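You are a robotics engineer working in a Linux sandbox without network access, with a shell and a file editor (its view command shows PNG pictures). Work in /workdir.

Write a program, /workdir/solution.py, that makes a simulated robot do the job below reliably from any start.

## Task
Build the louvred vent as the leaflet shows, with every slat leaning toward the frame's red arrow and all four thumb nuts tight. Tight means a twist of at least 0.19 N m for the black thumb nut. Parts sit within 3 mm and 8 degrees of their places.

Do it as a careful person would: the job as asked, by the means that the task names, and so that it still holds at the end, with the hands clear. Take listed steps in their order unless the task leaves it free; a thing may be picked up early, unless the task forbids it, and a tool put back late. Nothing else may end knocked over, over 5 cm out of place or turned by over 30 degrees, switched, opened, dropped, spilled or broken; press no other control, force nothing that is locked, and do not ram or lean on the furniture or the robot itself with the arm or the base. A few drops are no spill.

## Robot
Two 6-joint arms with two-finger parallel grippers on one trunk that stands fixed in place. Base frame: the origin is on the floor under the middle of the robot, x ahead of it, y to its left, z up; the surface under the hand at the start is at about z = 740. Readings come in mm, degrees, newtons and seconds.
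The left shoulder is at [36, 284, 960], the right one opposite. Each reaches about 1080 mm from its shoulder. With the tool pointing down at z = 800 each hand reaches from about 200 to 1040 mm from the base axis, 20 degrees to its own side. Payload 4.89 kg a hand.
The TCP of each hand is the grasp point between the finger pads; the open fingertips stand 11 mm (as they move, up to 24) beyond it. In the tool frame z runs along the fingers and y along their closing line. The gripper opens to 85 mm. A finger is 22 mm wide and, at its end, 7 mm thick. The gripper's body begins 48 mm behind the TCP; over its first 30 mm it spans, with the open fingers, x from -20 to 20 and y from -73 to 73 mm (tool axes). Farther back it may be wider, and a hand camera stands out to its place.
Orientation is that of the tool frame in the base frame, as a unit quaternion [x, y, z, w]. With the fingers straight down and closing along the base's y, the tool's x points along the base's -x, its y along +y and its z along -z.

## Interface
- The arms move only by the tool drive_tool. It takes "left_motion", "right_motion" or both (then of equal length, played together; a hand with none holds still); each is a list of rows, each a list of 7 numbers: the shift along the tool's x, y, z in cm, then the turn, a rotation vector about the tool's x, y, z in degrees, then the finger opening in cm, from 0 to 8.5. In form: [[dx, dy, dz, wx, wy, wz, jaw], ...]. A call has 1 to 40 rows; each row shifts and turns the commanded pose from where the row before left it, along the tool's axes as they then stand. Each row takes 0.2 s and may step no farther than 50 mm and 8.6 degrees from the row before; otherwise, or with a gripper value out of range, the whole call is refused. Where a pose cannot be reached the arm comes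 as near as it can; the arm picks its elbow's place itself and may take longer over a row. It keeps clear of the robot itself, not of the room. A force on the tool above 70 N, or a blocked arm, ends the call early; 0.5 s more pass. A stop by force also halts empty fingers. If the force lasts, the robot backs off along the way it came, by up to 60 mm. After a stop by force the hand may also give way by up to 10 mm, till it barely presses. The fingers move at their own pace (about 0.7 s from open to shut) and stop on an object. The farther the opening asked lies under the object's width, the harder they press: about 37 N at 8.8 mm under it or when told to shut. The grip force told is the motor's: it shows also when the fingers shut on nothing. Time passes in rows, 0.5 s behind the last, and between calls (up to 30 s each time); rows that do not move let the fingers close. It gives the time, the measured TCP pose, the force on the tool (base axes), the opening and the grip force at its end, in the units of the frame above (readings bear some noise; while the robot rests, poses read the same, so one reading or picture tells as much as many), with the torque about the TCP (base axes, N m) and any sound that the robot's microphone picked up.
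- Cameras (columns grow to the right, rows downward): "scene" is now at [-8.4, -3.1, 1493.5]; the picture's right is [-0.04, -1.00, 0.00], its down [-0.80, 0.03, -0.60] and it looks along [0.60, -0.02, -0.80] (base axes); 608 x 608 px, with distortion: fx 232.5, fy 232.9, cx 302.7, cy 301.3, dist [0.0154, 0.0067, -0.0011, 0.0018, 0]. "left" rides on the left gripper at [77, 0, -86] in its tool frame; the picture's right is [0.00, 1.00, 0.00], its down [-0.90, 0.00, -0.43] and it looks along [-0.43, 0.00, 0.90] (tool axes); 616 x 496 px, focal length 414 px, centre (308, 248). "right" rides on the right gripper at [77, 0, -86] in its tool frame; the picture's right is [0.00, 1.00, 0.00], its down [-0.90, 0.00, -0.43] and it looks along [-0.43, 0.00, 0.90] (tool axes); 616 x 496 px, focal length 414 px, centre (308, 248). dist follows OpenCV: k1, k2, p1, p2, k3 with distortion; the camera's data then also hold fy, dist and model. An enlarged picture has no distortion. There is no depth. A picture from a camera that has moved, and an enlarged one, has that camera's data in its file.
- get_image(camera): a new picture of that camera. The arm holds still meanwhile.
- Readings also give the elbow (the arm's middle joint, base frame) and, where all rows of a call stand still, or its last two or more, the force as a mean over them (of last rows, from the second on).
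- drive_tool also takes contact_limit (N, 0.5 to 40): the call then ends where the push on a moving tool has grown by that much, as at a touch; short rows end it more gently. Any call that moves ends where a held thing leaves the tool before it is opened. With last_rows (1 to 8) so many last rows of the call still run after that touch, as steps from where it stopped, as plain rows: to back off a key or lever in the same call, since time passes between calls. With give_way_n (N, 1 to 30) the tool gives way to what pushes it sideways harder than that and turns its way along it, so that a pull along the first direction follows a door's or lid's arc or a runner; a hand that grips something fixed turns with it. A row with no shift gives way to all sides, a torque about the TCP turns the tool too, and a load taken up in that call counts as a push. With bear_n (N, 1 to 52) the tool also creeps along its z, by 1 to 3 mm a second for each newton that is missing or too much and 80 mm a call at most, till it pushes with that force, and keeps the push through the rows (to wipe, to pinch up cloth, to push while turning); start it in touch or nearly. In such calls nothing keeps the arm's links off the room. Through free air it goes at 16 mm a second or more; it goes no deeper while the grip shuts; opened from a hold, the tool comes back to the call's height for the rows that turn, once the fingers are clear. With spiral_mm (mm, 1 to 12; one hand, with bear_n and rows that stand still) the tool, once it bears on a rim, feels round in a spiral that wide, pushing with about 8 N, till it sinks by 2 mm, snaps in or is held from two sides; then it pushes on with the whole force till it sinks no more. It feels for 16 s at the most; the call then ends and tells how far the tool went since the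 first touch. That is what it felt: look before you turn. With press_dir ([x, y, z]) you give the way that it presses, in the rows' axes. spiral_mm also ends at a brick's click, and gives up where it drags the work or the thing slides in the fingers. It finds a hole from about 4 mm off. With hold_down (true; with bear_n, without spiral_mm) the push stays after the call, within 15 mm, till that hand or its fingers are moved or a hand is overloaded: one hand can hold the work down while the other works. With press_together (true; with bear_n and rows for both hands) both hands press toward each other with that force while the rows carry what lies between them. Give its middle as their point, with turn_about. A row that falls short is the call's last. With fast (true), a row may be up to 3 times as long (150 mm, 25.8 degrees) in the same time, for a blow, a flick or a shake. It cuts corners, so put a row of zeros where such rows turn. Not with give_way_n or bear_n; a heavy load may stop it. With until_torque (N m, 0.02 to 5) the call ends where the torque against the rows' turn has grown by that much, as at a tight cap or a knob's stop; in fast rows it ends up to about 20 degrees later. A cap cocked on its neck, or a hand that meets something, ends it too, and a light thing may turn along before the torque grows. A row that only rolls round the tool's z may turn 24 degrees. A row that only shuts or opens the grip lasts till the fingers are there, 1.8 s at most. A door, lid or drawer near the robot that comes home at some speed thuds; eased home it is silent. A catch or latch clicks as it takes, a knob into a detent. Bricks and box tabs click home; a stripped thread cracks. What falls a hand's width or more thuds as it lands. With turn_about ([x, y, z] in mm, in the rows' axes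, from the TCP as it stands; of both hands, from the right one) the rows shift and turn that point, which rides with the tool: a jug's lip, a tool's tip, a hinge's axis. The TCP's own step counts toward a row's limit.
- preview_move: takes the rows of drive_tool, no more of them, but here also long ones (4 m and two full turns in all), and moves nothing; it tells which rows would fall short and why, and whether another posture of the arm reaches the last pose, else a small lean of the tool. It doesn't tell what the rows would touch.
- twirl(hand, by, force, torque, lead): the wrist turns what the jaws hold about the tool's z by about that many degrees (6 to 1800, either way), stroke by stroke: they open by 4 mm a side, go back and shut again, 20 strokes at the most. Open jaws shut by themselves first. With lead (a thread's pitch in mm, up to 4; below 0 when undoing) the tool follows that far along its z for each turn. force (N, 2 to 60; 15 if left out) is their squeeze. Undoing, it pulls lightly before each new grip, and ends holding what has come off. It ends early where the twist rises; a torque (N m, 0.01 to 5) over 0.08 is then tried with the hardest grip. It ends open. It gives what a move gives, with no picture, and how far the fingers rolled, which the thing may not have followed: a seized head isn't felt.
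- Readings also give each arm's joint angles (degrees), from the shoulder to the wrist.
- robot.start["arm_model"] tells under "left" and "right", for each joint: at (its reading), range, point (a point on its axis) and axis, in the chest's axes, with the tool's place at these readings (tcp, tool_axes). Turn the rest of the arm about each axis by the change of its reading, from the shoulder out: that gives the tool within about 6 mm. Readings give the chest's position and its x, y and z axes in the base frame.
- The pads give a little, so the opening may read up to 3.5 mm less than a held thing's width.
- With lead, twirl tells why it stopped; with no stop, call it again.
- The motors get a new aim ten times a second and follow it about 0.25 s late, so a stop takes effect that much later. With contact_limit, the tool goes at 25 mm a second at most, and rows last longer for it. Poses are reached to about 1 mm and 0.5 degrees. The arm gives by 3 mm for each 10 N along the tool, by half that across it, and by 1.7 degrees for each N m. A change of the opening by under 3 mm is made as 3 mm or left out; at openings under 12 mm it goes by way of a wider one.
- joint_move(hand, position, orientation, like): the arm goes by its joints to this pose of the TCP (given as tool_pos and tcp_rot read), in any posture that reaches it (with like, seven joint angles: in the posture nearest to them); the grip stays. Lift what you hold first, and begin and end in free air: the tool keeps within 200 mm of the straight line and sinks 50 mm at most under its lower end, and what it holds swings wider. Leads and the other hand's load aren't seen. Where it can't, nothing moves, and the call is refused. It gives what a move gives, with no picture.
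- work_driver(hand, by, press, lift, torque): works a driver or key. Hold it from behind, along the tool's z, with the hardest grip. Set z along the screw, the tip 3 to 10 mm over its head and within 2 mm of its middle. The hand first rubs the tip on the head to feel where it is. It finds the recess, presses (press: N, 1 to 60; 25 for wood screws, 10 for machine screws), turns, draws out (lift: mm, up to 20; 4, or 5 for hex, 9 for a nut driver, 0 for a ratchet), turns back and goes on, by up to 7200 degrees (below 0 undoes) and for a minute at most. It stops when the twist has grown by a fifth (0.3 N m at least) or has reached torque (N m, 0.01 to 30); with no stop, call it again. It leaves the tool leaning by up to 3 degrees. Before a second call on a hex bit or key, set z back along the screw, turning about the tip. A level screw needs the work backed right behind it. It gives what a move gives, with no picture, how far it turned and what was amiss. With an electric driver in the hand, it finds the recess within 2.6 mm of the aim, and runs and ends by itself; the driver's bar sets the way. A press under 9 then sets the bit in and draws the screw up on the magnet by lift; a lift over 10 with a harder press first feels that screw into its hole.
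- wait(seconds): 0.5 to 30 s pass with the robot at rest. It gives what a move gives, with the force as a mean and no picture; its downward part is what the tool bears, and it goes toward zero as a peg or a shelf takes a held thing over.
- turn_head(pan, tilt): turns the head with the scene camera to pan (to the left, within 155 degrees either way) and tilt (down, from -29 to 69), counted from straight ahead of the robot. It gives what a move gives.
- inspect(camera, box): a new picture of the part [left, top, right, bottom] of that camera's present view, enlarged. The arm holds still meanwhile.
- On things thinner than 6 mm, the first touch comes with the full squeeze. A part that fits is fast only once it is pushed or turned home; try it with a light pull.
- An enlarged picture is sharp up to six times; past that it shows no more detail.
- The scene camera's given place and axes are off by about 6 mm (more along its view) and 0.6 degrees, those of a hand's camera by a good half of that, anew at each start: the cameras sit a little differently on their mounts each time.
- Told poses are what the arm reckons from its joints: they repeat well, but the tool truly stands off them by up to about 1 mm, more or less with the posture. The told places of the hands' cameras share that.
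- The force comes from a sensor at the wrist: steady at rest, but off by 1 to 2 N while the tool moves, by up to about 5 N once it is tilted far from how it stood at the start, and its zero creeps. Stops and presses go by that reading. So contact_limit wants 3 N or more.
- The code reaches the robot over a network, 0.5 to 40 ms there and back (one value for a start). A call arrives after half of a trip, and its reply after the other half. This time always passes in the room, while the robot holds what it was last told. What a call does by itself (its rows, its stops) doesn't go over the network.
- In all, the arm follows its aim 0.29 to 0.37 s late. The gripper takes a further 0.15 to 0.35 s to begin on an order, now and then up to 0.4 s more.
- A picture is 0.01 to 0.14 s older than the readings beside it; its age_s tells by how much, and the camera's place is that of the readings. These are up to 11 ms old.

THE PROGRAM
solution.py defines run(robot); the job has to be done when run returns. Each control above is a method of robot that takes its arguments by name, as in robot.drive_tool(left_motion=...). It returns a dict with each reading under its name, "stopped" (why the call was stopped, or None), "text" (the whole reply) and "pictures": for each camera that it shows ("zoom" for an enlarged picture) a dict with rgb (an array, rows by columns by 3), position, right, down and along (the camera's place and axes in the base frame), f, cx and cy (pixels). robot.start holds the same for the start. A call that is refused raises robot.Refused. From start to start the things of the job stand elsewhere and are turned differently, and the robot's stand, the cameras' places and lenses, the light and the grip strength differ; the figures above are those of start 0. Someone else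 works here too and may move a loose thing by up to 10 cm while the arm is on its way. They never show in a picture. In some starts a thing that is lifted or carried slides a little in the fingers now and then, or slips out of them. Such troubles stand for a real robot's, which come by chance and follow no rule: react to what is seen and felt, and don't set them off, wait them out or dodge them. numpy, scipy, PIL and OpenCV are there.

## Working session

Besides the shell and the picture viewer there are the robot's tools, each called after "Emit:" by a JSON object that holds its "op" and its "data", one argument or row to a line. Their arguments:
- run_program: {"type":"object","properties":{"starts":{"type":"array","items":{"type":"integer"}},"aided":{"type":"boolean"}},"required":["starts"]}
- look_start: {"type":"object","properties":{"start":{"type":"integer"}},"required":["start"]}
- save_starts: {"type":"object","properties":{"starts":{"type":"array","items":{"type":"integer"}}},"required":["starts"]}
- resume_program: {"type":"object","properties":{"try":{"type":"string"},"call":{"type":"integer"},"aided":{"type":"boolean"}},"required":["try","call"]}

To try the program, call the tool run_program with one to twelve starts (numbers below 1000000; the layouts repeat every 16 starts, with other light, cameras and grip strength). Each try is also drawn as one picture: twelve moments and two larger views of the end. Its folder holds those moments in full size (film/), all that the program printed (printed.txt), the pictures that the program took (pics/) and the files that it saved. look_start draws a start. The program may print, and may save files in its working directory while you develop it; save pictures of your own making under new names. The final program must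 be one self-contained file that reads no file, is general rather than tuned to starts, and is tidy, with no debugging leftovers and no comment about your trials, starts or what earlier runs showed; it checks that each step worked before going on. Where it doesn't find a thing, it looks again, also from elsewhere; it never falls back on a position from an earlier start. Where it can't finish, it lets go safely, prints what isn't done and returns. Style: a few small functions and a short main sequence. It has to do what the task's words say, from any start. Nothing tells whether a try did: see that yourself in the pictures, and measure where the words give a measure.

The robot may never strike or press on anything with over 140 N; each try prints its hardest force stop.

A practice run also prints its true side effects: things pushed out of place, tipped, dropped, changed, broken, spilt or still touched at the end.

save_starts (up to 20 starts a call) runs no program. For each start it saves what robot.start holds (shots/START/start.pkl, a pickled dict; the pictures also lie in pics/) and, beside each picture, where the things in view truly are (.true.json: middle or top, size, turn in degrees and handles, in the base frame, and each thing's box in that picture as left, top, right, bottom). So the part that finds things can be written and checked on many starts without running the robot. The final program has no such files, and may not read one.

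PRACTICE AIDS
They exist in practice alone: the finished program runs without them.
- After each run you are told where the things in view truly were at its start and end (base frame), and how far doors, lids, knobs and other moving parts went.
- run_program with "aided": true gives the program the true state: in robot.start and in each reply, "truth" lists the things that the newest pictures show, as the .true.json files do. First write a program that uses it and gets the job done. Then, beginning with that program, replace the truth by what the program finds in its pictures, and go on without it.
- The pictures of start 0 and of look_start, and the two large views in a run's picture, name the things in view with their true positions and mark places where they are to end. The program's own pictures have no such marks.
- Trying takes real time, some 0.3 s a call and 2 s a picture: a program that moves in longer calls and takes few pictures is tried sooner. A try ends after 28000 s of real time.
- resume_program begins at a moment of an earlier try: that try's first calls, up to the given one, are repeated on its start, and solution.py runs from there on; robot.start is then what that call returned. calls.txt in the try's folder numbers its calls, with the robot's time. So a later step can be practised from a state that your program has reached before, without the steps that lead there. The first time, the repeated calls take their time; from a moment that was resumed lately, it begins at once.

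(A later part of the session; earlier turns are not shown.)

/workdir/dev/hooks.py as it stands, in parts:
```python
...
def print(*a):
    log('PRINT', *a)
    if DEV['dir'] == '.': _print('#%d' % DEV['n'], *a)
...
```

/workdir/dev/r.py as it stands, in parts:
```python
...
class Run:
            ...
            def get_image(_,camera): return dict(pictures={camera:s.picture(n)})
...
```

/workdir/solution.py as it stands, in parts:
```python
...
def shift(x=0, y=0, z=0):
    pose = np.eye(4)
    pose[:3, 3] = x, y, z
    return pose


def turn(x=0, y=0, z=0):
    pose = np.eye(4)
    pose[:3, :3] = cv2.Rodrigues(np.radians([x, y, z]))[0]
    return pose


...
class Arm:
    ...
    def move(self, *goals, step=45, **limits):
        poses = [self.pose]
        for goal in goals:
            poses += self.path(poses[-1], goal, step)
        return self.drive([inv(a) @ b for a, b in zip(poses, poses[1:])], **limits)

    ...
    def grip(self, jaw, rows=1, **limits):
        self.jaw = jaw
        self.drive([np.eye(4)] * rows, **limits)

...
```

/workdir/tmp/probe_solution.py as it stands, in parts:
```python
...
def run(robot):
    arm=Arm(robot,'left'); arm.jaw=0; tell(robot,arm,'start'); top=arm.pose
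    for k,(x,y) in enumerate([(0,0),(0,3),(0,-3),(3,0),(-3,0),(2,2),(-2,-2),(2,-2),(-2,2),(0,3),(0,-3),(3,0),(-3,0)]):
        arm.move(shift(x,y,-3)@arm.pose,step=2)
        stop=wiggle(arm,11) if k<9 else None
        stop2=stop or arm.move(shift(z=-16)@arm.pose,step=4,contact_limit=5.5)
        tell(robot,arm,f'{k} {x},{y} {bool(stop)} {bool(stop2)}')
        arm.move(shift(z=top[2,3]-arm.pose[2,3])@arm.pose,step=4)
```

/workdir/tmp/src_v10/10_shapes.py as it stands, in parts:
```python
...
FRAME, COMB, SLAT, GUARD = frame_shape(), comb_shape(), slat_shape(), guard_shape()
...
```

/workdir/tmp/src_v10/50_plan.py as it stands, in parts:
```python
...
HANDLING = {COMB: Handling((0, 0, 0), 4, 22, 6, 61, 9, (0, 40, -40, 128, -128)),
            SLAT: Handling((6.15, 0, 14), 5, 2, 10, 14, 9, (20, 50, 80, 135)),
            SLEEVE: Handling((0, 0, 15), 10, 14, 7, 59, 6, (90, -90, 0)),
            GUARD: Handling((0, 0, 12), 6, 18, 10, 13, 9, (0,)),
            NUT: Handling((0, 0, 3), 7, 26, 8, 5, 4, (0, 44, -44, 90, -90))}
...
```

```bash
cd /workdir && cat src/40_bench.py; cat src/30_arm.py
```

```text
# ---------------------------------------------------------------- what is where

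CLEAR = TABLE + 90


class Bench:
    """The robot's arms and what it knows of the table."""

    def __init__(self, robot):
        self.robot, self.arms = robot, [Arm(robot, 'left'), Arm(robot, 'right')]
        self.things, self.tried, self.missed, self.reviewed = [], [], [], []
        self.cast, self.front = cast_of(robot.start['pictures']['scene']), 0
        self.scene_error = self.overview = None

    @property
    def frame(self):
        for thing in self.things:
            if thing.shape is FRAME:
                return thing
        raise Setback('the frame is not in sight')

    def loose(self, *shapes):
        return [thing for thing in self.things if thing.shape in shapes and thing.seat is None]

    def built(self, *shapes):
        return [thing for thing in self.things if thing.shape in shapes and thing.seat is not None]

    def besides(self, *things):
        return [thing for thing in self.things if thing not in (*things, *(arm.load for arm in self.arms))]

    def obstacles(self, *ignored):
        return np.vstack([np.zeros((0, 3))] + [apply(pose, shape.points) for shape, pose in self.besides(*ignored)])

    def misses(self, shape, pose):
        """How often a part that seemed to be there has proved not to be."""
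        return sum(kind is shape and norm((place - pose)[:3, 3]) < 5 for kind, place in self.missed)

    def nearer_arm(self, point):
        return min(self.arms, key=lambda arm: norm(arm.base - point) + norm(arm.pose[:3, 3] - point) / 4)

    def move_frame(self, pose):
        self.frame.pose = pose
        for thing in self.built(*COUNTS):
            thing.pose = pose @ thing.seat


def clearance(arm, tool, jaw, points):
    """How near the hand or the wrist comes to any of the points; below zero also if it is too near the table."""
    body = [*hand_shape(jaw).solids, *WRIST]
    joints = np.linspace(arm.base + arm.posture(tool)[0], apply(tool, (0, 0, -242)), 3)
    if min(joints[:, 2].min() - 75, *(apply(tool, solid.corners)[:, 2].min() for solid in body)) < TABLE + 1:
        return -9
    high = points[points[:, 2] > joints[:, 2].min() - 110]
    points = apply(inv(tool), points)
    points = points[(abs(points[:, 0]) < 115) & (abs(points[:, 1]) < 95) & (points[:, 2] < 45)]
    return min(gap(pads_shape(jaw).solids + body, points), norm(high - joints[:, None], axis=2).min(initial=999) - 80)


def lowest(arm, tool):
    """The height of the lowest bit of the fingers or of what they hold."""
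    tips = pads_shape(round(arm.jaw)).bottom(tool)
    return min(tips, arm.load.shape.bottom(tool @ arm.hold)) if arm.load else tips


def travel(bench, arm, goal):
    """Takes a hand to a pose: over the things on the table, round the leaflet and with the other arm away."""
    for other in bench.arms:
        if other is not arm and goal is not arm.home:
            park(bench, other)
    start, end = (shift(z=max(0, CLEAR - lowest(arm, tool))) @ tool for tool in (arm.pose, goal))
    tall = bench.obstacles(*(thing for thing in bench.things if thing.shape is not LEAFLET))
    for back in 0, 50, 100, 150, 200:
        route = [shift(-back if tool[0, 3] > 650 else 0) @ tool for tool in (start, end)]
        poses = arm.path(*route, 25)[:-1]
        if all(clearance(arm, tool, 85, tall) > 5 for tool in poses) and not (arm.load and any(
                gap(arm.load.shape.solids, apply(inv(tool @ arm.hold), tall)) < 10 for tool in poses)):
            break
    for way in [start, *(route if back else []), end, goal], [goal]:
        if stop := arm.move(*way, step=24 if arm.load else 45):
            raise Setback(f'the {arm.side} hand was stopped on its way: {stop}')
        if norm((goal - arm.pose)[:3, 3]) < 12:
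            return
    raise Setback(f'the {arm.side} hand does not reach {goal[:3, 3].round()}')


def park(bench, arm):
    if norm(arm.pose[:3, 3] - arm.home[:3, 3]) > 20:
        travel(bench, arm, arm.home)


def vantage(bench, arm, point, distance, yaw, pitch):
    """A free tool pose, near the given yaw, from which the hand's camera looks down at a point."""
    x, y = unit((point - arm.base)[:2])
    points, ways = bench.obstacles(), product(range(0, 49, 12), range(-150, 181, 30))
    for slant, swing in sorted(ways, key=lambda way: 5 * way[0] + abs(way[1])):
        tool = (shift(*point) @ turn(slant * y, -slant * x) @ turn(z=yaw + swing) @ DOWN @ turn(y=-pitch)
                @ shift(z=-distance) @ turn(y=-4) @ turn(z=90) @ inv(MOUNT))
        if arm.reaches(tool) and clearance(arm, tool, 85, points) > 20:
            return tool
    raise Setback(f'the {arm.side} hand has no view of {point.round()}')


def look_at(bench, arm, point, distance, yaw=None, pitches=(8, 30)):
    """Brings the open hand over a point and takes a picture from each of several angles."""
    arm.jaw, views = 85, []
    for pitch in pitches:
        yaw = lean_and_yaw(arm.pose)[1] if yaw is None or views else yaw
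        travel(bench, arm, vantage(bench, arm, np.array(point), distance, yaw, pitch))
        views.append(arm.view())
    return views


def close_views(bench, arm, thing, yaw=None, pitches=(8, 30)):
    return look_at(bench, arm, thing.pose[:3, 3], max(210, 2.2 * thing.shape.radius), yaw, pitches)


def overlook(bench):
    """Takes the arms out of the way and a sharp picture of the whole table."""
    for arm in bench.arms:
        park(bench, arm)
    scene, tiles = bench.robot.get_image(camera='scene')['pictures']['scene'], []
    spots = [(900, y, 290) for y in (420, -50, -520)] + [(540, y, 215) for y in (480, 130, -220, -570)]
    for x, y, half in spots:
        right, down, along = apply(inv(camera_pose(scene)), [x, y, TABLE])
        window = [int(np.clip(scene['c' + axis] + scene['f'] * (at + side * half) / along, 0, len(scene['rgb'])))
                  for side in SIDES for axis, at in (('x', right), ('y', down))]
        picture = bench.robot.inspect(camera='scene', box=window)['pictures']['zoom']
        tiles.append(view_of(picture, bench.cast, camera_pose(picture)))
    return top_view(tiles)


def track_frame(bench, view):
    """Finds the frame again, by the silhouette of all that is built, if it has been moved far."""
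    before, (pose, match) = bench.frame.pose, frame_fit(bench, [view])
    log('overview frame', match)  # dev
    if match < .55:
        solids = [TRAY] + [Solid(apply(part.seat, part.shape.corners)) for part in bench.built(COMB, GUARD)]
        guessed = [before @ turn(z=yaw) for yaw in range(-45, 46, 3)]
        bench.move_frame(best(slide(view, Shape('vent', ('grey', solids)), guessed, 130)))
        pose, match = max((pose, match), frame_fit(bench, [view]), key=lambda found: found[1])
    bench.move_frame(pose if match > .5 and norm((pose - before)[:3, 3]) > 4 else before)


def survey(bench):
    """Checks that the known things are still where they were, and finds the others."""
    view = bench.overview = overlook(bench)
    view.camera = bench.scene_error @ view.camera
    bench.front = front_edge(view)
    track_frame(bench, view)
    for arm in bench.arms:
        if arm.load:
            arm.load.pose = arm.pose @ arm.hold
    for thing in bench.besides(*bench.loose(FRAME, RACK, PLATE), *bench.built(*COUNTS)):
        if thing in bench.missed or not refit(bench, [view], thing, .4 if thing.inspected else .55):
            bench.things.remove(thing)
    search(view, bench.things)
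    bench.things = [thing for thing in bench.things if thing.inspected or not bench.misses(*thing)]
    log('survey', ' '.join(f'{shape.name}:{len(bench.loose(shape))}' for shape in COUNTS))  # dev
    for thing in bench.things: thing.seat is None and log('found', thing)  # dev
    show('survey', view, bench.things)  # dev


def refit(bench, views, thing, least, slack=.05):
    """Corrects a loose thing's pose a little, if it shows well enough; tells whether it does."""
    pose, match = fit(views, *thing, (2, 2, slack, .05, slack, 1), bench.besides(thing))
    if match > least:
        thing.pose = pose
    return match > least


def refit_around(bench, views, point, radius, *ignored):
    for thing in bench.besides(*bench.loose(FRAME, LEAFLET), *bench.built(*COUNTS), *ignored):
        if norm(thing.pose[:3, 3] - point) < thing.shape.radius + radius:
            refit(bench, views, thing, .6, 4 if thing.shape in (SLAT, SLEEVE, NUT) else .05)


def look_for(bench, shape, spots):
    """Looks round spots with a hand's camera for a part that isn't known yet; tells whether one was found."""
    found = []
    for x, y in spots:
        spot = np.array([x, y, TABLE + 20])
        views = look_at(bench, bench.nearer_arm(spot), spot, 290)
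        refit_around(bench, views, spot, 100)
        pose, match = locate(views, shape, (spot, spot + (0, 0, 1)), 90, bench.besides())
        log('look for', Thing(shape, pose), match)  # dev
        show('lookfor', views, [(shape, pose)])  # dev
        if match > .45 and pose[0, 3] > bench.front:
            match -= .12 * bench.misses(shape, pose)
            found.append((match, Thing(shape, pose, inspected=True)))
            if match > .62:
                break
    bench.things += [best(found)] if found else []
    return bool(found)


def scan(bench, shape):
    """Looks over the table with the hands' cameras for a part that the head can't see."""
    hiding = [apply(thing.pose, spot)[:2] for kind, spots in (
        (FRAME, [(-65, 0, 0), (65, 0, 0)]), (PLATE, [(0, -55, 0), (0, 55, 0)]), (GUARD, [(0, -60, 0), (0, 60, 0)]),
        (RACK, [(0, -65, 0), (0, 65, 0)])) for thing in bench.loose(kind) for spot in spots]
    doubtful = [pose[:2, 3] for kind, pose in bench.missed if kind is shape]
    if not look_for(bench, shape, [*doubtful, *hiding, *product((850, 690, 530), range(-560, 561, 160))]):
        raise Setback(f'no loose {shape.name} is in sight')


def prepare(bench):
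    """Finds the frame and tunes all three cameras on it."""
    bench.things = []
    bench.robot.turn_head(pan=0, tilt=48)
    search(overlook(bench), bench.things, [LEAFLET, FRAME])
    if not bench.loose(FRAME):
        scan(bench, FRAME)
        bench.frame.pose, _ = fit([overlook(bench)], *bench.frame, (30, 30, 9, .6, .6, 9), reaches=(24, 12, 6, 3, 2))
    first_seen = bench.frame.pose
    bench.frame.pose = on_table(first_seen)
    for arm in bench.arms:
        views = [close_views(bench, arm, bench.frame, yaw * arm.sign, [8])[0] for yaw in (-100, -10, 80)]
        bench.frame.pose, match = calibrate(arm, views, best(slide(views[1], FRAME, [bench.frame.pose], 60)))
        show('calibration', views, [bench.frame])  # dev
        if match < .65:
            raise Setback(f'the frame does not show clearly to the {arm.side} hand')
    seen, match = fit([overlook(bench)], FRAME, first_seen, (5, 5, 3, .2, .2, 2))
    if match < .6 or norm((seen - first_seen)[:3, 3]) > 4:
        raise Setback('the frame was moved')
    bench.scene_error = bench.frame.pose @ inv(seen)


def inspect_part(bench, arm, part, yaw):
    """Looks at a loose part from close by, from a second side if need be, to settle how it lies; gives the pictures."""
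    shape, ray = part.shape, (bench.overview.camera[:3, 3], part.pose[:3, 3])
    for _ in range(2):
        views = close_views(bench, arm, part, yaw)
        known = part.pose, best(slide(views[0], shape, [part.pose], 10))
        pose, match = locate(views, shape, ray, 12, bench.besides(part), known)
        log('inspect', Thing(shape, pose), match)  # dev
        show('inspect', views, [(shape, pose)])  # dev
        if match > (.42 if shape.period else .47):
            part.pose, part.inspected = pose, True
            refit_around(bench, views, pose[:3, 3], shape.radius + 20, part)
            return views
        yaw = arm.side_yaw(arm.pose)
    part.inspected = False
    bench.missed.append(part)
    raise Setback(f'the {shape.name} is not where it was')


def frame_fit(bench, views):
    """The frame's pose in the views, and its match. It is taken to have moved only where that shows clearly."""
    riders = [(thing.shape, thing.seat) for thing in bench.built(GUARD, NUT) or bench.built(COMB)]
    others = [thing for thing in bench.things if thing is not bench.frame]
    still, moved = (fit(views, *bench.frame, (far, far, .02, .02, .02, yaw), others, riders=riders, reaches=reaches)
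                    for far, yaw, reaches in ((.7, .07, (4, 2)), (4, 1.5, (16, 8, 4, 2))))
    return moved if moved[1] > still[1] + .05 else still


def check_frame(bench, views):
    """Follows small moves of the frame."""
    pose, match = frame_fit(bench, views)
    log('frame', offset(level(pose), bench.frame.pose, pose), match, Thing(FRAME, pose))  # dev
    if match < .25:
        raise Setback('the frame is not where it was')
    if match > .35:
        bench.move_frame(pose)


# ---------------------------------------------------------------- arms

DOWN = turn(y=180)
MOUNT = shift(76.8, 0, -86.2) @ turn(y=-25.5) @ turn(z=90)


class Setback(Exception):
    """A step didn't work; the table has to be looked at again."""


def lean_and_yaw(tool):
    """A tool's attitude as a lean out of the vertical after a turn about it."""
    axis = np.array([tool[1, 2], -tool[0, 2], 0])
    lean = unit(axis) * np.degrees(np.arctan2(norm(axis), -tool[2, 2]))
    upright = turn(*-lean) @ tool @ DOWN
    return lean, np.degrees(np.arctan2(upright[1, 0], upright[0, 0]))


class Arm:
    def __init__(self, robot, side):
        self.robot, self.side, self.sign = robot, side, 1 if side == 'left' else -1
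        self.base = np.array([60, 420 * self.sign, 960])
        self.home = shift(480, 580 * self.sign, 1060) @ DOWN
        self.mount, self.cast, self.jaw = MOUNT, cast_of(robot.start['pictures'][side]), 85
        self.load = self.hold = self.lost = None
        self.read(robot.start)

    def read(self, reply):
        self.pose = shift(*reply[f'{self.side}_tool_pos'])
        self.pose[:3, :3] = Rotation.from_quat(reply[f'{self.side}_tcp_rot']).as_matrix()
        self.width = float(reply[f'{self.side}_grip_width'])
        self.force, self.torque = (np.array(reply[f'{self.side}_{name}']) for name in ('force', 'wrist_torque'))  # dev
        return reply

    @property
    def downward(self):
        return (-self.pose[2, :3]).tolist()

    def posture(self, tool):
        """For a tool pose: the way from the shoulder to the forearm's end, the wrist's roll and the arm's heading."""
        wrist = tool[:3, 3] - 242 * tool[:3, 2] - self.base
        heading = np.arctan2(wrist[1], wrist[0]) + self.sign * np.arcsin(min(1, 134 / norm(wrist[:2])))
        across = np.array([-np.sin(heading), np.cos(heading), 0])
        link = unit(np.cross(tool[:3, 2], across))
        roll = np.arctan2(-tool[:3, 1] @ link, -tool[:3, 0] @ link)
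        return wrist + 134 * self.sign * across - 100 * link, np.degrees(roll), np.degrees(heading)

    def side_yaw(self, tool):
        """A yaw about square to that of a tool pose, on the side to which the wrist can roll."""
        return lean_and_yaw(tool)[1] - 80 * np.sign(self.posture(tool)[1])

    def reaches(self, tool, spare=0):
        stretch, roll, _ = self.posture(tool)
        return 200 < norm(stretch) < 810 - spare and abs(roll) < 170 - 2 * spare and tool[2, 2] < -.5

    def path(self, start, goal, step=45):
        """Poses on the straight way to a goal, rolling the way that the wrist can."""
        (lean, yaw), (goal_lean, goal_yaw) = lean_and_yaw(start), lean_and_yaw(goal)
        swing = sum(self.posture(goal)[1:]) - sum(self.posture(start)[1:])
        swing += wrapped(goal_yaw - yaw - swing)
        way, tilt = goal[:3, 3] - start[:3, 3], goal_lean - lean
        count = int(max(norm(way) / step, (abs(swing) + norm(tilt)) / 8.4)) + 1
        return [shift(*start[:3, 3] + t * way) @ turn(*lean + t * tilt) @ turn(z=yaw + t * swing) @ DOWN
                for t in np.arange(1, count + 1) / count]

    def drive(self, steps, **limits):
        """Plays steps of the tool; tells why they were stopped, if they were."""
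        rows = [[*map(float, [*step[:3, 3] / 10, *turn_of(step), self.jaw / 10])] for step in steps]
        for at in range(0, len(rows), 40):
            reply = self.read(self.robot.drive_tool(**{f'{self.side}_motion': rows[at:at + 40]}, **limits))
            if self.load and self.width < 1:
                self.load, self.lost = None, self.load
                raise Setback(f'the {self.lost.shape.name} has slipped out')
            if reply['stopped']:
                log('stopped', self.pose[:3, 3], self.force, self.width, reply['stopped'][:60])  # dev
                return reply['stopped']
        return None

    def move(self, *goals, step=45, **limits):
        poses = [self.pose]
        for goal in goals:
            poses += self.path(poses[-1], goal, step)
        return self.drive([inv(a) @ b for a, b in zip(poses, poses[1:])], **limits)

    def settle(self, goal):
        """Takes out what is left of an error, in the whole millimetres and half degrees that the arm follows."""
        for _ in range(2):
            way, angle = goal[:3, 3] - self.pose[:3, 3], turn_of(goal @ inv(self.pose))
            error = np.array([way.round() * (abs(way) > (.65, .65, 1.5)),
                              (angle * 2).round() / 2 * (abs(angle) > (.6, .6, .33))])
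            if not error.any() or abs(error).max() > 4:
                break
            self.drive([motion((error @ self.pose[:3, :3]).ravel())])

    def grip(self, jaw, rows=1, **limits):
        self.jaw = jaw
        self.drive([np.eye(4)] * rows, **limits)

    def view(self):
        picture = self.robot.get_image(camera=self.side)['pictures'][self.side]
        tool = camera_pose(picture) @ inv(MOUNT)
        tool[:3, 3] = self.pose[:3, 3]
        fingers = [(shape(round(self.width, 1)), tool) for shape in (pads_shape, hand_shape)]
        return view_of(picture, self.cast, tool @ self.mount, fingers)


def calibrate(arm, views, frame):
    """Finds how the hand's camera sits, from its own fingertips and from views of the frame."""
    def poses(values):
        camera = inv(MOUNT @ motion(values[:6]))
        return [seen for tool in tools for seen in (camera @ inv(tool) @ frame @ motion(values[6:]), camera)]

    tools, values = [view.blockers[0][1] for view in views], np.zeros(12)
    for reach in 24, 24, 16, 8, 4, 2, 2:
        marks = []
        for view, tool in zip(views, tools):
            view.camera, pads = tool @ MOUNT @ motion(values[:6]), view.blockers[0][0]
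            points, outward = map(np.vstack, zip(*(rim(view, pad, inv(view.camera) @ tool) for pad in pads.solids)))
            back, inner = points[:, 2].max() - points[:, 2], abs(points[:, 1]) < abs(points[:, 1]).min() + .1
            bare = (back < 6) | inner & (back < 30)
            marks += [(view, outline(view, FRAME, frame @ motion(values[6:]))),
                      (view, [('dark', points[bare], outward[bare])])]
        values, match = solve(marks, poses, (4, 4, 6, .5, .5, .5, 20, 20, .1, .02, .02, 5), values, reach)
    arm.mount = MOUNT @ motion(values[:6])
    log('calibrated', arm.side, values, match)  # dev
    return frame @ motion(values[6:]), match
```

```bash
cd /workdir && sed -i "s/^    arm=Arm(robot,'left'); arm.jaw=0; tell/    robot.start['pictures']=robot.get_image(camera='left')['pictures']; arm=Arm(robot,'left'); arm.jaw=0; tell/" tmp/probe_solution.py && cp tmp/probe_solution.py solution.py && tail -9 solution.py
```

```text
    return arm.move(*poses[1:],contact_limit=8)
def run(robot):
    robot.start['pictures']=robot.get_image(camera='left')['pictures']; arm=Arm(robot,'left'); arm.jaw=0; tell(robot,arm,'start'); top=arm.pose
    for k,(x,y) in enumerate([(0,0),(0,3),(0,-3),(3,0),(-3,0),(2,2),(-2,-2),(2,-2),(-2,2),(0,3),(0,-3),(3,0),(-3,0)]):
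        arm.move(shift(x,y,-3)@arm.pose,step=2)
        stop=wiggle(arm,11) if k<9 else None
        stop2=stop or arm.move(shift(z=-16)@arm.pose,step=4,contact_limit=5.5)
        tell(robot,arm,f'{k} {x},{y} {bool(stop)} {bool(stop2)}')
        arm.move(shift(z=top[2,3]-arm.pose[2,3])@arm.pose,step=4)
```

Emit:
{"op": "resume_program", "data": {
  "try": "043_start2039",
  "call": 83,
  "aided": true
}}

```text
start 2039: the program ran to its end; ended at 238 s after 63 calls; force stops 0; side effects: vent comb is still touched; picture: runs/046_start2039/film.png
truly, at the start (base frame, mm): vent frame middle [637.0, -129.0, 771.0], turned -88.0 degrees; slotted comb middle [485.0, 153.0, 750.0], turned -108.0 degrees; slotted comb middle [561.0, 195.0, 750.0], turned -92.0 degrees; louvre slat middle [659.0, 383.0, 744.0], turned 70.0 degrees; louvre slat middle [733.0, 83.0, 769.0], turned -90.0 degrees; louvre slat middle [675.0, 217.0, 769.0], turned 90.0 degrees; louvre slat middle [675.0, 173.0, 769.0], turned -90.0 degrees; louvre slat middle [675.0, 143.0, 769.0], turned -90.0 degrees; louvre slat middle [747.0, -140.0, 744.0], turned -175.0 degrees; louvre slat middle [455.0, -84.0, 744.0], turned -14.0 degrees; louvre slat middle [675.0, 53.0, 769.0], turned -90.0 degrees; spacer sleeve middle [487.0, -219.0, 763.0], turned 66.0 degrees; spacer sleeve middle [521.0, -115.0, 763.0], turned 63.0 degrees; spacer sleeve middle [424.0, -325.0, 763.0], turned 86.0 degrees; spacer sleeve middle [510.0, -76.0, 763.0], turned -137.0 degrees; finger guard middle [747.0, -534.0, 751.0], turned -14.0 degrees
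truly, at the end (base frame, mm): vent frame middle [639.0, -127.0, 777.0], turned -89.0 degrees; slotted comb middle [696.0, -128.0, 801.0], turned 91.0 degrees; slotted comb middle [582.0, -129.0, 754.0], turned 91.0 degrees; louvre slat middle [733.0, 83.0, 769.0], turned -90.0 degrees; louvre slat middle [675.0, 143.0, 769.0], turned -90.0 degrees; louvre slat middle [749.0, -140.0, 744.0], turned -176.0 degrees; louvre slat middle [455.0, -84.0, 744.0], turned -14.0 degrees; louvre slat middle [675.0, 53.0, 769.0], turned -90.0 degrees; spacer sleeve middle [487.0, -219.0, 763.0], turned 66.0 degrees; spacer sleeve middle [521.0, -115.0, 763.0], turned 63.0 degrees; spacer sleeve middle [424.0, -325.0, 763.0], turned 86.0 degrees; spacer sleeve middle [510.0, -76.0, 763.0], turned -137.0 degrees; finger guard middle [747.0, -534.0, 751.0], turned -14.0 degrees; black thumb nut middle [509.0, -409.0, 754.0], turned 158.0 degrees; black thumb nut middle [562.0, -478.0, 751.0], turned 31.0 degrees; black thumb nut middle [445.0, -275.0, 748.0], turned 17.0 degrees
start [694.8 -84.9 828.5] [696.0, -127.0, 807.0] 3 [790.0, 823.0] frame [637.0, -129.0, 771.0] -88.0 0
0 0,0 False True [694.6 -86.2 812.2] [695.0, -128.0, 788.0] 7 [764.0, 811.0] frame [637.0, -129.0, 772.0] -88.0 0
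1 0,3 False True [695.5 -81.5 813. ] [696.0, -124.0, 788.0] 7 [765.0, 812.0] frame [638.0, -124.0, 772.0] -88.0 0
2 0,-3 False True [695.3 -84.7 812.3] [696.0, -127.0, 787.0] 6 [765.0, 810.0] frame [638.0, -127.0, 773.0] -89.0 1
3 3,0 False True [698.9 -84.6 814.4] [700.0, -127.0, 789.0] 7 [765.0, 813.0] frame [642.0, -127.0, 772.0] -89.0 1
4 -3,0 False True [695.  -85.1 814. ] [696.0, -127.0, 788.0] 7 [765.0, 812.0] frame [639.0, -127.0, 772.0] -89.0 0
5 2,2 False True [697.7 -82.5 815. ] [698.0, -124.0, 789.0] 7 [766.0, 813.0] frame [641.0, -125.0, 772.0] -88.0 0
6 -2,-2 False True [695.3 -85.  813.6] [696.0, -127.0, 788.0] 7 [764.0, 811.0] frame [639.0, -127.0, 772.0] -89.0 0
7 2,-2 False True [697.6 -87.1 814.7] [698.0, -129.0, 788.0] 7 [765.0, 812.0] frame [641.0, -129.0, 772.0] -89.0 0
8 -2,2 False True [695.9 -84.9 815.1] [697.0, -127.0, 789.0] 7 [765.0, 812.0] frame [639.0, -127.0, 772.0] -89.0 0
9 0,3 False True [696.3 -81.2 815.2] [697.0, -123.0, 789.0] 7 [765.0, 812.0] frame [640.0, -124.0, 772.0] -88.0 0
10 0,-3 False True [696.5 -84.6 816.1] [697.0, -127.0, 789.0] 7 [766.0, 813.0] frame [640.0, -127.0, 772.0] -89.0 0
11 3,0 False True [699.4 -84.8 818.5] [700.0, -127.0, 792.0] 7 [768.0, 815.0] frame [643.0, -126.0, 772.0] -89.0 1
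12 -3,0 False True [696.6 -84.6 817.7] [698.0, -126.0, 791.0] 7 [767.0, 814.0] frame [640.0, -127.0, 772.0] -89.0 0
```

```bash
cd /workdir && cp tmp/solution_v10.py solution.py
```

```text
(no output)
```

```bash
cd /workdir && grep -n "COMB" src/10_shapes.py src/50_plan.py | head -20; grep -n "^STUDS" src/*.py; grep -n -A3 "^COMB" src/10_shapes.py; cp tmp/solution_v10.py solution.py && cat >> solution.py <<'EOF'
def tell(robot,arm,tag):
    r=robot.get_image(camera='left'); t=min((t for t in r['truth'] if 'comb' in t['name']),key=lambda t:norm(t['centre']-arm.pose[:3,3])); f=[t for t in r['truth'] if 'frame' in t['name']][0]
    print(tag,arm.pose[:3,3].round(1),t['centre'],t['tilt'],t['foot_top_z'],'frame',f['centre'],f['yaw'],f['tilt'])
    return t
def run(robot):
    robot.start['pictures']=robot.get_image(camera='left')['pictures']; arm=Arm(robot,'left'); arm.jaw=0
    stop=arm.move(shift(z=-50)@arm.pose,step=4,contact_limit=5.5)
    arm.grip(0, rows=5, bear_n=HANDLING[COMB].press, press_dir=arm.downward)
    arm.grip(0, rows=5, bear_n=HANDLING[COMB].press, spiral_mm=1.5, press_dir=arm.downward)
    t=tell(robot,arm,'caught')
    pivot=shift(697,-207,792)
    a=t['tilt']
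    arm.move(*[pivot@turn(x=a*k/6)@inv(pivot)@arm.pose for k in range(1,7)],step=4)
    t=tell(robot,arm,'levelled')
    low=arm.pose
    arm.move(shift(z=8)@arm.pose,step=5)
    tell(robot,arm,'up 8')
    arm.move(shift(z=20)@arm.pose,step=5)
    tell(robot,arm,'up 28')
    stop=arm.move(shift(z=-20)@arm.pose,step=1.2,contact_limit=4.1)
    tell(robot,arm,f'down {bool(stop)}')
    stop=stop or arm.move(shift(z=-60)@arm.pose,step=4,contact_limit=5.5)
    tell(robot,arm,f'down {bool(stop)}')
EOF
```

```text
src/10_shapes.py:120:FRAME, COMB, SLAT, GUARD = frame_shape(), comb_shape(), slat_shape(), guard_shape()
src/50_plan.py:15:HANDLING = {COMB: Handling((0, 0, 0), 4, 22, 6, 61, 9, (0, 40, -40, 128, -128)),
src/50_plan.py:60:    if shape is COMB:                       # one that isn't upright is taken high up, so that it can be tipped over
src/50_plan.py:86:    ahead = 42 * (shape is COMB and pose[2, 2] > .7)            # a comb's end should be under the camera
src/10_shapes.py:6:STUDS = [(104 * i, 58 * j) for i, j in ((-1, -1), (1, 1), (1, -1), (-1, 1))]
```

Emit:
{"op": "resume_program", "data": {
  "try": "043_start2039",
  "call": 83,
  "aided": true
}}

```text
start 2039: the program ran to its end; ended at 162 s after 14 calls; force stops 0; side effects: vent comb is still touched; picture: runs/047_start2039/film.png
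truly, at the start (base frame, mm): vent frame middle [637.0, -129.0, 771.0], turned -88.0 degrees; slotted comb middle [485.0, 153.0, 750.0], turned -108.0 degrees; slotted comb middle [561.0, 195.0, 750.0], turned -92.0 degrees; louvre slat middle [659.0, 383.0, 744.0], turned 70.0 degrees; louvre slat middle [733.0, 83.0, 769.0], turned -90.0 degrees; louvre slat middle [675.0, 217.0, 769.0], turned 90.0 degrees; louvre slat middle [675.0, 173.0, 769.0], turned -90.0 degrees; louvre slat middle [675.0, 143.0, 769.0], turned -90.0 degrees; louvre slat middle [747.0, -140.0, 744.0], turned -175.0 degrees; louvre slat middle [455.0, -84.0, 744.0], turned -14.0 degrees; louvre slat middle [675.0, 53.0, 769.0], turned -90.0 degrees; spacer sleeve middle [487.0, -219.0, 763.0], turned 66.0 degrees; spacer sleeve middle [521.0, -115.0, 763.0], turned 63.0 degrees; spacer sleeve middle [424.0, -325.0, 763.0], turned 86.0 degrees; spacer sleeve middle [510.0, -76.0, 763.0], turned -137.0 degrees; finger guard middle [747.0, -534.0, 751.0], turned -14.0 degrees
truly, at the end (base frame, mm): vent frame middle [638.0, -125.0, 771.0], turned -88.0 degrees; slotted comb middle [696.0, -124.0, 766.0], turned 92.0 degrees; slotted comb middle [580.0, -128.0, 752.0], turned 92.0 degrees; louvre slat middle [733.0, 83.0, 769.0], turned -90.0 degrees; louvre slat middle [675.0, 143.0, 769.0], turned -90.0 degrees; louvre slat middle [747.0, -140.0, 744.0], turned -175.0 degrees; louvre slat middle [455.0, -84.0, 744.0], turned -14.0 degrees; louvre slat middle [675.0, 53.0, 769.0], turned -90.0 degrees; spacer sleeve middle [487.0, -219.0, 763.0], turned 66.0 degrees; spacer sleeve middle [521.0, -115.0, 763.0], turned 63.0 degrees; spacer sleeve middle [424.0, -325.0, 763.0], turned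 86.0 degrees; spacer sleeve middle [510.0, -76.0, 763.0], turned -137.0 degrees; finger guard middle [747.0, -534.0, 751.0], turned -14.0 degrees; black thumb nut middle [509.0, -409.0, 754.0], turned 158.0 degrees; black thumb nut middle [562.0, -478.0, 751.0], turned 31.0 degrees; black thumb nut middle [445.0, -275.0, 748.0], turned 17.0 degrees
caught [693.2 -83.1 771.7] [695.0, -127.0, 753.0] 3 [742.0, 763.0] frame [637.0, -128.0, 771.0] -88.0 0
levelled [693.1 -83.2 779.1] [695.0, -126.0, 758.0] 4 [742.0, 773.0] frame [637.0, -128.0, 771.0] -88.0 0
up 8 [693.3 -83.5 784.9] [695.0, -126.0, 762.0] 6 [742.0, 782.0] frame [637.0, -128.0, 771.0] -88.0 0
up 28 [693.2 -82.  804. ] [695.0, -125.0, 780.0] 7 [756.0, 803.0] frame [636.0, -126.0, 779.0] -89.0 6
down True [693.6 -81.1 790.8] [696.0, -124.0, 766.0] 7 [743.0, 790.0] frame [638.0, -125.0, 771.0] -88.0 0
down True [693.6 -81.1 790.8] [696.0, -124.0, 766.0] 7 [743.0, 790.0] frame [638.0, -125.0, 771.0] -88.0 0
```

```bash
cd /workdir && cp tmp/solution_v10.py solution.py; sed -n 76,100p runs/043_start2039/calls.txt | cut -c1-220
```

```text
76 124.5 s drive_tool
77 125.9 s drive_tool
78 127.6 s drive_tool
79 133.8 s drive_tool
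80 133.8 s get_image
81 136.2 s drive_tool
82 137.0 s drive_tool
83 139.5 s drive_tool
84 141.2 s drive_tool
85 142.9 s drive_tool
86 159.7 s drive_tool
87 162.4 s drive_tool
88 162.4 s get_image
89 163.9 s drive_tool
90 163.9 s get_image
91 169.5 s drive_tool
92 170.8 s drive_tool
93 172.2 s drive_tool
94 175.0 s drive_tool
95 175.0 s get_image
96 176.7 s drive_tool
97 176.7 s get_image
98 196.3 s drive_tool
99 196.3 s get_image
100 196.3 s inspect
```

```bash
cd /workdir && grep -n -A14 "^def comb_shape" src/10_shapes.py; grep -n -A16 "^def frame_shape" src/10_shapes.py; sed -n 1,22p src/50_plan.py; sed -n 52,100p src/50_plan.py; cp tmp/solution_v10.py solution.py && cat >> solution.py <<'EOF'
def tell(robot,arm,tag):
    r=robot.get_image(camera='left'); t=min((t for t in r['truth'] if 'comb' in t['name']),key=lambda t:norm(t['centre']-arm.pose[:3,3])); f=[t for t in r['truth'] if 'frame' in t['name']][0]
    print(tag,arm.pose[:3,3].round(1),t['centre'],t['tilt'],t['foot_top_z'],'frame',f['centre'],f['yaw'],f['tilt'],r['time_s'])
    return t
def wiggle(arm,depth):
    spots=[(0,0)]+[(np.cos(a),np.sin(a)) for a in np.radians(np.arange(22)*90)]+[(0,0)]
    poses=[shift(x,y,-depth*k/23)@arm.pose for k,(x,y) in enumerate(spots)]
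    return arm.move(*poses[1:],contact_limit=8)
def run(robot):
    robot.start['pictures']=robot.get_image(camera='left')['pictures']; arm=Arm(robot,'left'); arm.jaw=0
    tell(robot,arm,'start')
    arm.move(shift(0,0,-3)@arm.pose,step=2)
    wiggle(arm,11)
    for k in range(3):
        stop=arm.move(shift(z=-60)@arm.pose,step=4,contact_limit=5.5)
        t=tell(robot,arm,'stopped')
        if t['centre'][2]<760: break
        pivot=shift(699,-232,792)
        a=t['tilt']
        arm.move(*[pivot@turn(x=a*k/6)@inv(pivot)@arm.pose for k in range(1,7)],step=4)
        t=tell(robot,arm,'levelled')
        if k:
            arm.move(shift(z=8)@arm.pose,step=5)
            tell(robot,arm,'up 8')
            arm.move(shift(z=20)@arm.pose,step=5)
            tell(robot,arm,'up 28')
            stop=arm.move(shift(z=-20)@arm.pose,step=1.2,contact_limit=4.1)
            tell(robot,arm,f'down {bool(stop)}')
EOF
```

```text
54:def comb_shape():
55-    body = [box((-11, 11), (-116, 116), (-10, -8))]
56-    for wall in (-11, -9), (9, 11):
57-        body.append(box(wall, (-116, 116), (-10, -4)))
58-        for a, b in zip([-116, *(SLOTS + 1.2)], [*(SLOTS - 1.2), 116]):
59-            top = [(a + 1.7 * (a > -116), 10), (b - 1.7 * (b < 116), 10)]
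60-            body.append(Solid([(x, y, z) for y, z in [*product((a, b), (-5, 8)), *top] for x in wall]))
61-    return Shape('comb', ('black', body), rests=[(0, 10), (90, 11), (180, 10)], tumbles=(0, 45, 90))
62-
63-
64-def slat_shape():
65-    blade = Solid([(6.15 * s + .65 * t, y, 7.4 * s - .55 * t) for s, t, y in product(SIDES, SIDES, (-43.8, 43.8))])
66-    foot, tab = box((-7, -5.3), (-71.6, 71.6), (-19.8, -7.4)), box((5.3, 7), (-43.8, 43.8), (7.4, 19.8))
67-    return Shape('slat', ('teal', [foot, blade, tab]), period=360,
68-                 rests=[(66.4, 3.4), (3, 29), (-113.6, 3.4), (30, 15)], tumbles=range(-180, 180, 30))
42:def frame_shape():
43-    """The tray's sides are in the shade, so they are cut away under its white top faces."""
44-    profile, tray = [(0, 7), (2, 7), (6, 2), (8, 2)], []
45-    for s in SIDES:
46-        tray += [box((-124, 124), (45 * s, 76 * s), (1.9, 2)), box((90 * s, 124 * s), (-76, 76), (1.9, 2)),
47-                 Solid([(i * (130 - inset), s * (82 - inset), z) for i in SIDES for inset, z in profile]),
48-                 Solid([(s * (130 - inset), i * (82 - inset), z) for i in SIDES for inset, z in profile])]
49-    arrow = prism([(124, 0), (98, 22), (98, -22)], (2, 2.3))
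50-    studs = [hull(rod(3, (2, 58), x, y, 10), rod(1.9, (58, 63), x, y, 10)) for x, y in STUDS]
51-    return Shape('frame', ('bright', tray), ('red', [arrow]), ('metal', studs), period=360)
52-
53-
54-def comb_shape():
55-    body = [box((-11, 11), (-116, 116), (-10, -8))]
56-    for wall in (-11, -9), (9, 11):
57-        body.append(box(wall, (-116, 116), (-10, -4)))
58-        for a, b in zip([-116, *(SLOTS + 1.2)], [*(SLOTS - 1.2), 116]):


# ---------------------------------------------------------------- choosing grips

class Handling(NamedTuple):
    point: tuple        # where the part is pinched
    depth: float        # how far the fingertips reach past that point
    width: float        # how wide the part is there
    play: float         # how much wider the fingers open to let it go
    entry: float        # how far above its seat it meets the studs or the slots
    press: float        # the push that seats it, in N
    lay: tuple          # turns about its y at which it can be let go on the table, the better ones first


HANDLING = {COMB: Handling((0, 0, 0), 4, 22, 6, 61, 9, (0, 40, -40, 128, -128)),
            SLAT: Handling((6.15, 0, 14), 5, 2, 10, 14, 9, (20, 50, 80, 135)),
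            SLEEVE: Handling((0, 0, 15), 10, 14, 7, 59, 6, (90, -90, 0)),
            GUARD: Handling((0, 0, 12), 6, 18, 10, 13, 9, (0,)),
            NUT: Handling((0, 0, 3), 7, 26, 8, 5, 4, (0, 44, -44, 90, -90))}
PITCHES = (0, 15, -15, 30, -30, 45, -45, 54, -54)


        stood = shift(*foot - ear[:3, 3]) @ ear @ turn(y=180 * (pose[2, 2] < 0))
        hold = inv(tool) @ stood @ shift(6.15, -apply(inv(ear), foot)[1] - y, 14)
        yield Grip(tool, hold, 2, jaw, 2 + (abs(y) - 60) / 4 + (20 - jaw) / 2 + pitch / 3 + 4 * (hold[0, 3] < 0), True)


def chords(shape, pose):
    """Where a part can be pinched: a like pose of it, a point on that, the line to shut along and the width."""
    use = HANDLING[shape]
    if shape is COMB:                       # one that isn't upright is taken high up, so that it can be tipped over
        x, _, z = 7 * np.sign(pose[2, :3]) * (pose[2, 2] < .7)
        for y in range(-70, 71, 14):
            yield pose, (0, y, z), pose[:3, 0], 22
            yield pose, (x, y, 0), pose[:3, 2], 20
    elif shape.period:
        for y in range(-30, 31, 15):
            yield pose, np.add(use.point, (0, y, 0)), pose[:3, 0], use.width
            if shape is SLAT and shape.bottom(pose) > TABLE + 1.5:
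                yield pose, (0, y, 0), pose[:3, :3] @ unit(np.array([6.15, 0, 19.8])), 42
    else:
        pose = pose @ turn(z=np.degrees(np.arctan2(pose[2, 1], pose[2, 0])) * (abs(pose[2, 2]) < .98))
        for spin, flip, x in product(range(0, 180, 15), (0, 180) if shape is SLEEVE else (0,), (0, -6, 6)):
            like = pose @ turn(z=spin) @ turn(y=flip)
            yield like, np.add(use.point, (x, 0, 0)), like[:3, 1], use.width
        yield pose, (0, 0, 0), pose[:3, 2], round(np.ptp(shape.corners[:, 2]))


def grips(part):
    """The ways to take a part as it lies."""
    shape, pose = part
    if shape is SLAT and pose[2, 2] < .85:
        yield from ear_grips(pose)
    if shape is SLAT and pose[2, 2] > .99:                      # in a slot it comes free when it is plumb
        pose = pose @ shift(-6, 0, -14) @ turn(y=np.degrees(pose[2, 0])) @ shift(6, 0, 14)
    floor = max(TABLE, shape.bottom(pose)) + .7
    ahead = 42 * (shape is COMB and pose[2, 2] > .7)            # a comb's end should be under the camera
    for (like, point, across, width), side, pitch, room in product(chords(shape, pose), SIDES, PITCHES, (11, 7)):
        if abs(across[2]) < .7:
            jaw = max(12, width + room)
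            tool = pinch(apply(like, point), side * across, width, HANDLING[shape].depth, pitch)
            lifted = raised(tool, jaw, floor)
            hold, lift = inv(lifted) @ like, (lifted - tool)[2, 3]
            aside = abs(hold[0, 3] + ahead) / 20 + (0 if shape.period else abs(point[0]) / 2)
            if pads_shape(width).bottom(lifted) < apply(like, point)[2] - 3:
                slant = abs(pitch) / 15 + pitch ** 2 / 400 + 10 * abs(across[2])
                yield Grip(lifted, hold, width, jaw, aside + slant + (11 - room + lift) / 4 + 20 * (width > 40))


def tool_for(shape, pose, hold):
    """Where the tool is when the part that it holds is at a pose, or as low as combs or table let the fingers go."""
```

Emit:
{"op": "resume_program", "data": {
  "try": "043_start2039",
  "call": 83,
  "aided": true
}}

```text
start 2039: the program crashed; ended at 140 s after 2 calls; force stops 0; side effects: vent comb is still touched; picture: runs/048_start2039/film.png
truly, at the start (base frame, mm): vent frame middle [637.0, -129.0, 771.0], turned -88.0 degrees; slotted comb middle [485.0, 153.0, 750.0], turned -108.0 degrees; slotted comb middle [561.0, 195.0, 750.0], turned -92.0 degrees; louvre slat middle [659.0, 383.0, 744.0], turned 70.0 degrees; louvre slat middle [733.0, 83.0, 769.0], turned -90.0 degrees; louvre slat middle [675.0, 217.0, 769.0], turned 90.0 degrees; louvre slat middle [675.0, 173.0, 769.0], turned -90.0 degrees; louvre slat middle [675.0, 143.0, 769.0], turned -90.0 degrees; louvre slat middle [747.0, -140.0, 744.0], turned -175.0 degrees; louvre slat middle [455.0, -84.0, 744.0], turned -14.0 degrees; louvre slat middle [675.0, 53.0, 769.0], turned -90.0 degrees; spacer sleeve middle [487.0, -219.0, 763.0], turned 66.0 degrees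; spacer sleeve middle [521.0, -115.0, 763.0], turned 63.0 degrees; spacer sleeve middle [424.0, -325.0, 763.0], turned 86.0 degrees; spacer sleeve middle [510.0, -76.0, 763.0], turned -137.0 degrees; finger guard middle [747.0, -534.0, 751.0], turned -14.0 degrees
truly, at the end (base frame, mm): vent frame middle [637.0, -129.0, 771.0], turned -88.0 degrees; slotted comb middle [696.0, -127.0, 807.0], turned 91.0 degrees; slotted comb middle [579.0, -131.0, 752.0], turned 91.0 degrees; louvre slat middle [733.0, 83.0, 769.0], turned -90.0 degrees; louvre slat middle [675.0, 143.0, 769.0], turned -90.0 degrees; louvre slat middle [747.0, -140.0, 744.0], turned -175.0 degrees; louvre slat middle [455.0, -84.0, 744.0], turned -14.0 degrees; louvre slat middle [675.0, 53.0, 769.0], turned -90.0 degrees; spacer sleeve middle [487.0, -219.0, 763.0], turned 66.0 degrees; spacer sleeve middle [521.0, -115.0, 763.0], turned 63.0 degrees; spacer sleeve middle [424.0, -325.0, 763.0], turned 86.0 degrees; spacer sleeve middle [510.0, -76.0, 763.0], turned -137.0 degrees; finger guard middle [747.0, -534.0, 751.0], turned -14.0 degrees; black thumb nut middle [509.0, -409.0, 754.0], turned 158.0 degrees; black thumb nut middle [562.0, -478.0, 751.0], turned 31.0 degrees; black thumb nut middle [445.0, -275.0, 748.0], turned 17.0 degrees
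Traceback (most recent call last):
  File "solution.py", line 1646, in run
    tell(robot,arm,'start')
    ~~~~^^^^^^^^^^^^^^^^^^^
  File "solution.py", line 1638, in tell
    print(tag,arm.pose[:3,3].round(1),t['centre'],t['tilt'],t['foot_top_z'],'frame',f['centre'],f['yaw'],f['tilt'],r['time_s'])
                                                                                                                   ~^^^^^^^^^^
KeyError: 'time_s'
```

```bash
cd /workdir && cp solution.py tmp/probe2.py; cp tmp/solution_v10.py solution.py
```

```text
(no output)
```

```bash
cd /workdir && sed -i "s/,r\['time_s'\])/)/" tmp/probe2.py && cp tmp/probe2.py solution.py
```

```text
(no output)
```

Emit:
{"op": "resume_program", "data": {
  "try": "043_start2039",
  "call": 83,
  "aided": true
}}

```text
start 2039: the program ran to its end; ended at 165 s after 28 calls; force stops 0; side effects: vent comb is still touched; picture: runs/049_start2039/film.png
truly, at the start (base frame, mm): vent frame middle [637.0, -129.0, 771.0], turned -88.0 degrees; slotted comb middle [485.0, 153.0, 750.0], turned -108.0 degrees; slotted comb middle [561.0, 195.0, 750.0], turned -92.0 degrees; louvre slat middle [659.0, 383.0, 744.0], turned 70.0 degrees; louvre slat middle [733.0, 83.0, 769.0], turned -90.0 degrees; louvre slat middle [675.0, 217.0, 769.0], turned 90.0 degrees; louvre slat middle [675.0, 173.0, 769.0], turned -90.0 degrees; louvre slat middle [675.0, 143.0, 769.0], turned -90.0 degrees; louvre slat middle [747.0, -140.0, 744.0], turned -175.0 degrees; louvre slat middle [455.0, -84.0, 744.0], turned -14.0 degrees; louvre slat middle [675.0, 53.0, 769.0], turned -90.0 degrees; spacer sleeve middle [487.0, -219.0, 763.0], turned 66.0 degrees; spacer sleeve middle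 [521.0, -115.0, 763.0], turned 63.0 degrees; spacer sleeve middle [424.0, -325.0, 763.0], turned 86.0 degrees; spacer sleeve middle [510.0, -76.0, 763.0], turned -137.0 degrees; finger guard middle [747.0, -534.0, 751.0], turned -14.0 degrees
truly, at the end (base frame, mm): vent frame middle [649.0, -124.0, 825.0], turned -91.0 degrees; slotted comb middle [697.0, -134.0, 865.0], turned 91.0 degrees; slotted comb middle [603.0, -116.0, 785.0], turned 89.0 degrees; louvre slat middle [659.0, 383.0, 744.0], turned 70.0 degrees; louvre slat middle [733.0, 83.0, 769.0], turned -90.0 degrees; louvre slat middle [747.0, -140.0, 744.0], turned -175.0 degrees; louvre slat middle [455.0, -84.0, 744.0], turned -14.0 degrees; louvre slat middle [675.0, 53.0, 769.0], turned -90.0 degrees; spacer sleeve middle [487.0, -219.0, 763.0], turned 66.0 degrees; spacer sleeve middle [521.0, -115.0, 763.0], turned 63.0 degrees; spacer sleeve middle [424.0, -325.0, 763.0], turned 86.0 degrees; spacer sleeve middle [510.0, -76.0, 763.0], turned -137.0 degrees; finger guard middle [747.0, -534.0, 751.0], turned -14.0 degrees; black thumb nut middle [509.0, -409.0, 754.0], turned 158.0 degrees; black thumb nut middle [562.0, -478.0, 751.0], turned 31.0 degrees; black thumb nut middle [445.0, -275.0, 748.0], turned 17.0 degrees
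start [694.8 -84.9 828.5] [696.0, -127.0, 807.0] 3 [790.0, 823.0] frame [637.0, -129.0, 771.0] -88.0 0
stopped [694.5 -86.  812. ] [695.0, -128.0, 787.0] 7 [764.0, 811.0] frame [637.0, -129.0, 771.0] -88.0 0
levelled [694.7 -88.8 830.2] [695.0, -129.0, 805.0] 7 [781.0, 829.0] frame [638.0, -128.0, 782.0] -90.0 7
stopped [696.6 -87.1 812.1] [697.0, -127.0, 787.0] 7 [763.0, 810.0] frame [639.0, -127.0, 771.0] -89.0 0
levelled [694.7 -92.1 829.1] [695.0, -129.0, 804.0] 7 [780.0, 827.0] frame [638.0, -128.0, 781.0] -90.0 7
up 8 [695.6 -92.1 836.9] [696.0, -129.0, 812.0] 7 [788.0, 835.0] frame [639.0, -127.0, 785.0] -91.0 10
up 28 [695.2 -92.4 858.4] [696.0, -129.0, 833.0] 7 [809.0, 857.0] frame [643.0, -126.0, 798.0] -92.0 19
down True [695.7 -92.  855.8] [696.0, -129.0, 831.0] 7 [807.0, 854.0] frame [643.0, -127.0, 796.0] -91.0 19
stopped [695.4 -92.1 853.3] [696.0, -129.0, 828.0] 7 [804.0, 851.0] frame [643.0, -127.0, 794.0] -91.0 17
levelled [ 695.8 -101.4  870.7] [697.0, -136.0, 842.0] 12 [809.0, 875.0] frame [644.0, -130.0, 807.0] -91.0 19
up 8 [ 695.9 -101.4  877.7] [697.0, -135.0, 848.0] 13 [812.0, 884.0] frame [645.0, -129.0, 812.0] -91.0 21
up 28 [ 695.8 -101.5  898.1] [697.0, -134.0, 865.0] 18 [820.0, 910.0] frame [648.0, -124.0, 826.0] -91.0 26
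down True [ 696.5 -101.5  897.6] [697.0, -134.0, 865.0] 18 [819.0, 910.0] frame [649.0, -124.0, 825.0] -91.0 26
```

```bash
cd /workdir && cp tmp/solution_v10.py solution.py
```

```text
(no output)
```

```bash
cd /workdir && sed -i "s/pivot=shift(699,-232,792)/pivot=shift(693,-24,792)/; s/a=t\['tilt'\]/a=-t['tilt']/" tmp/probe2.py && cp tmp/probe2.py solution.py
```

```text
(no output)
```

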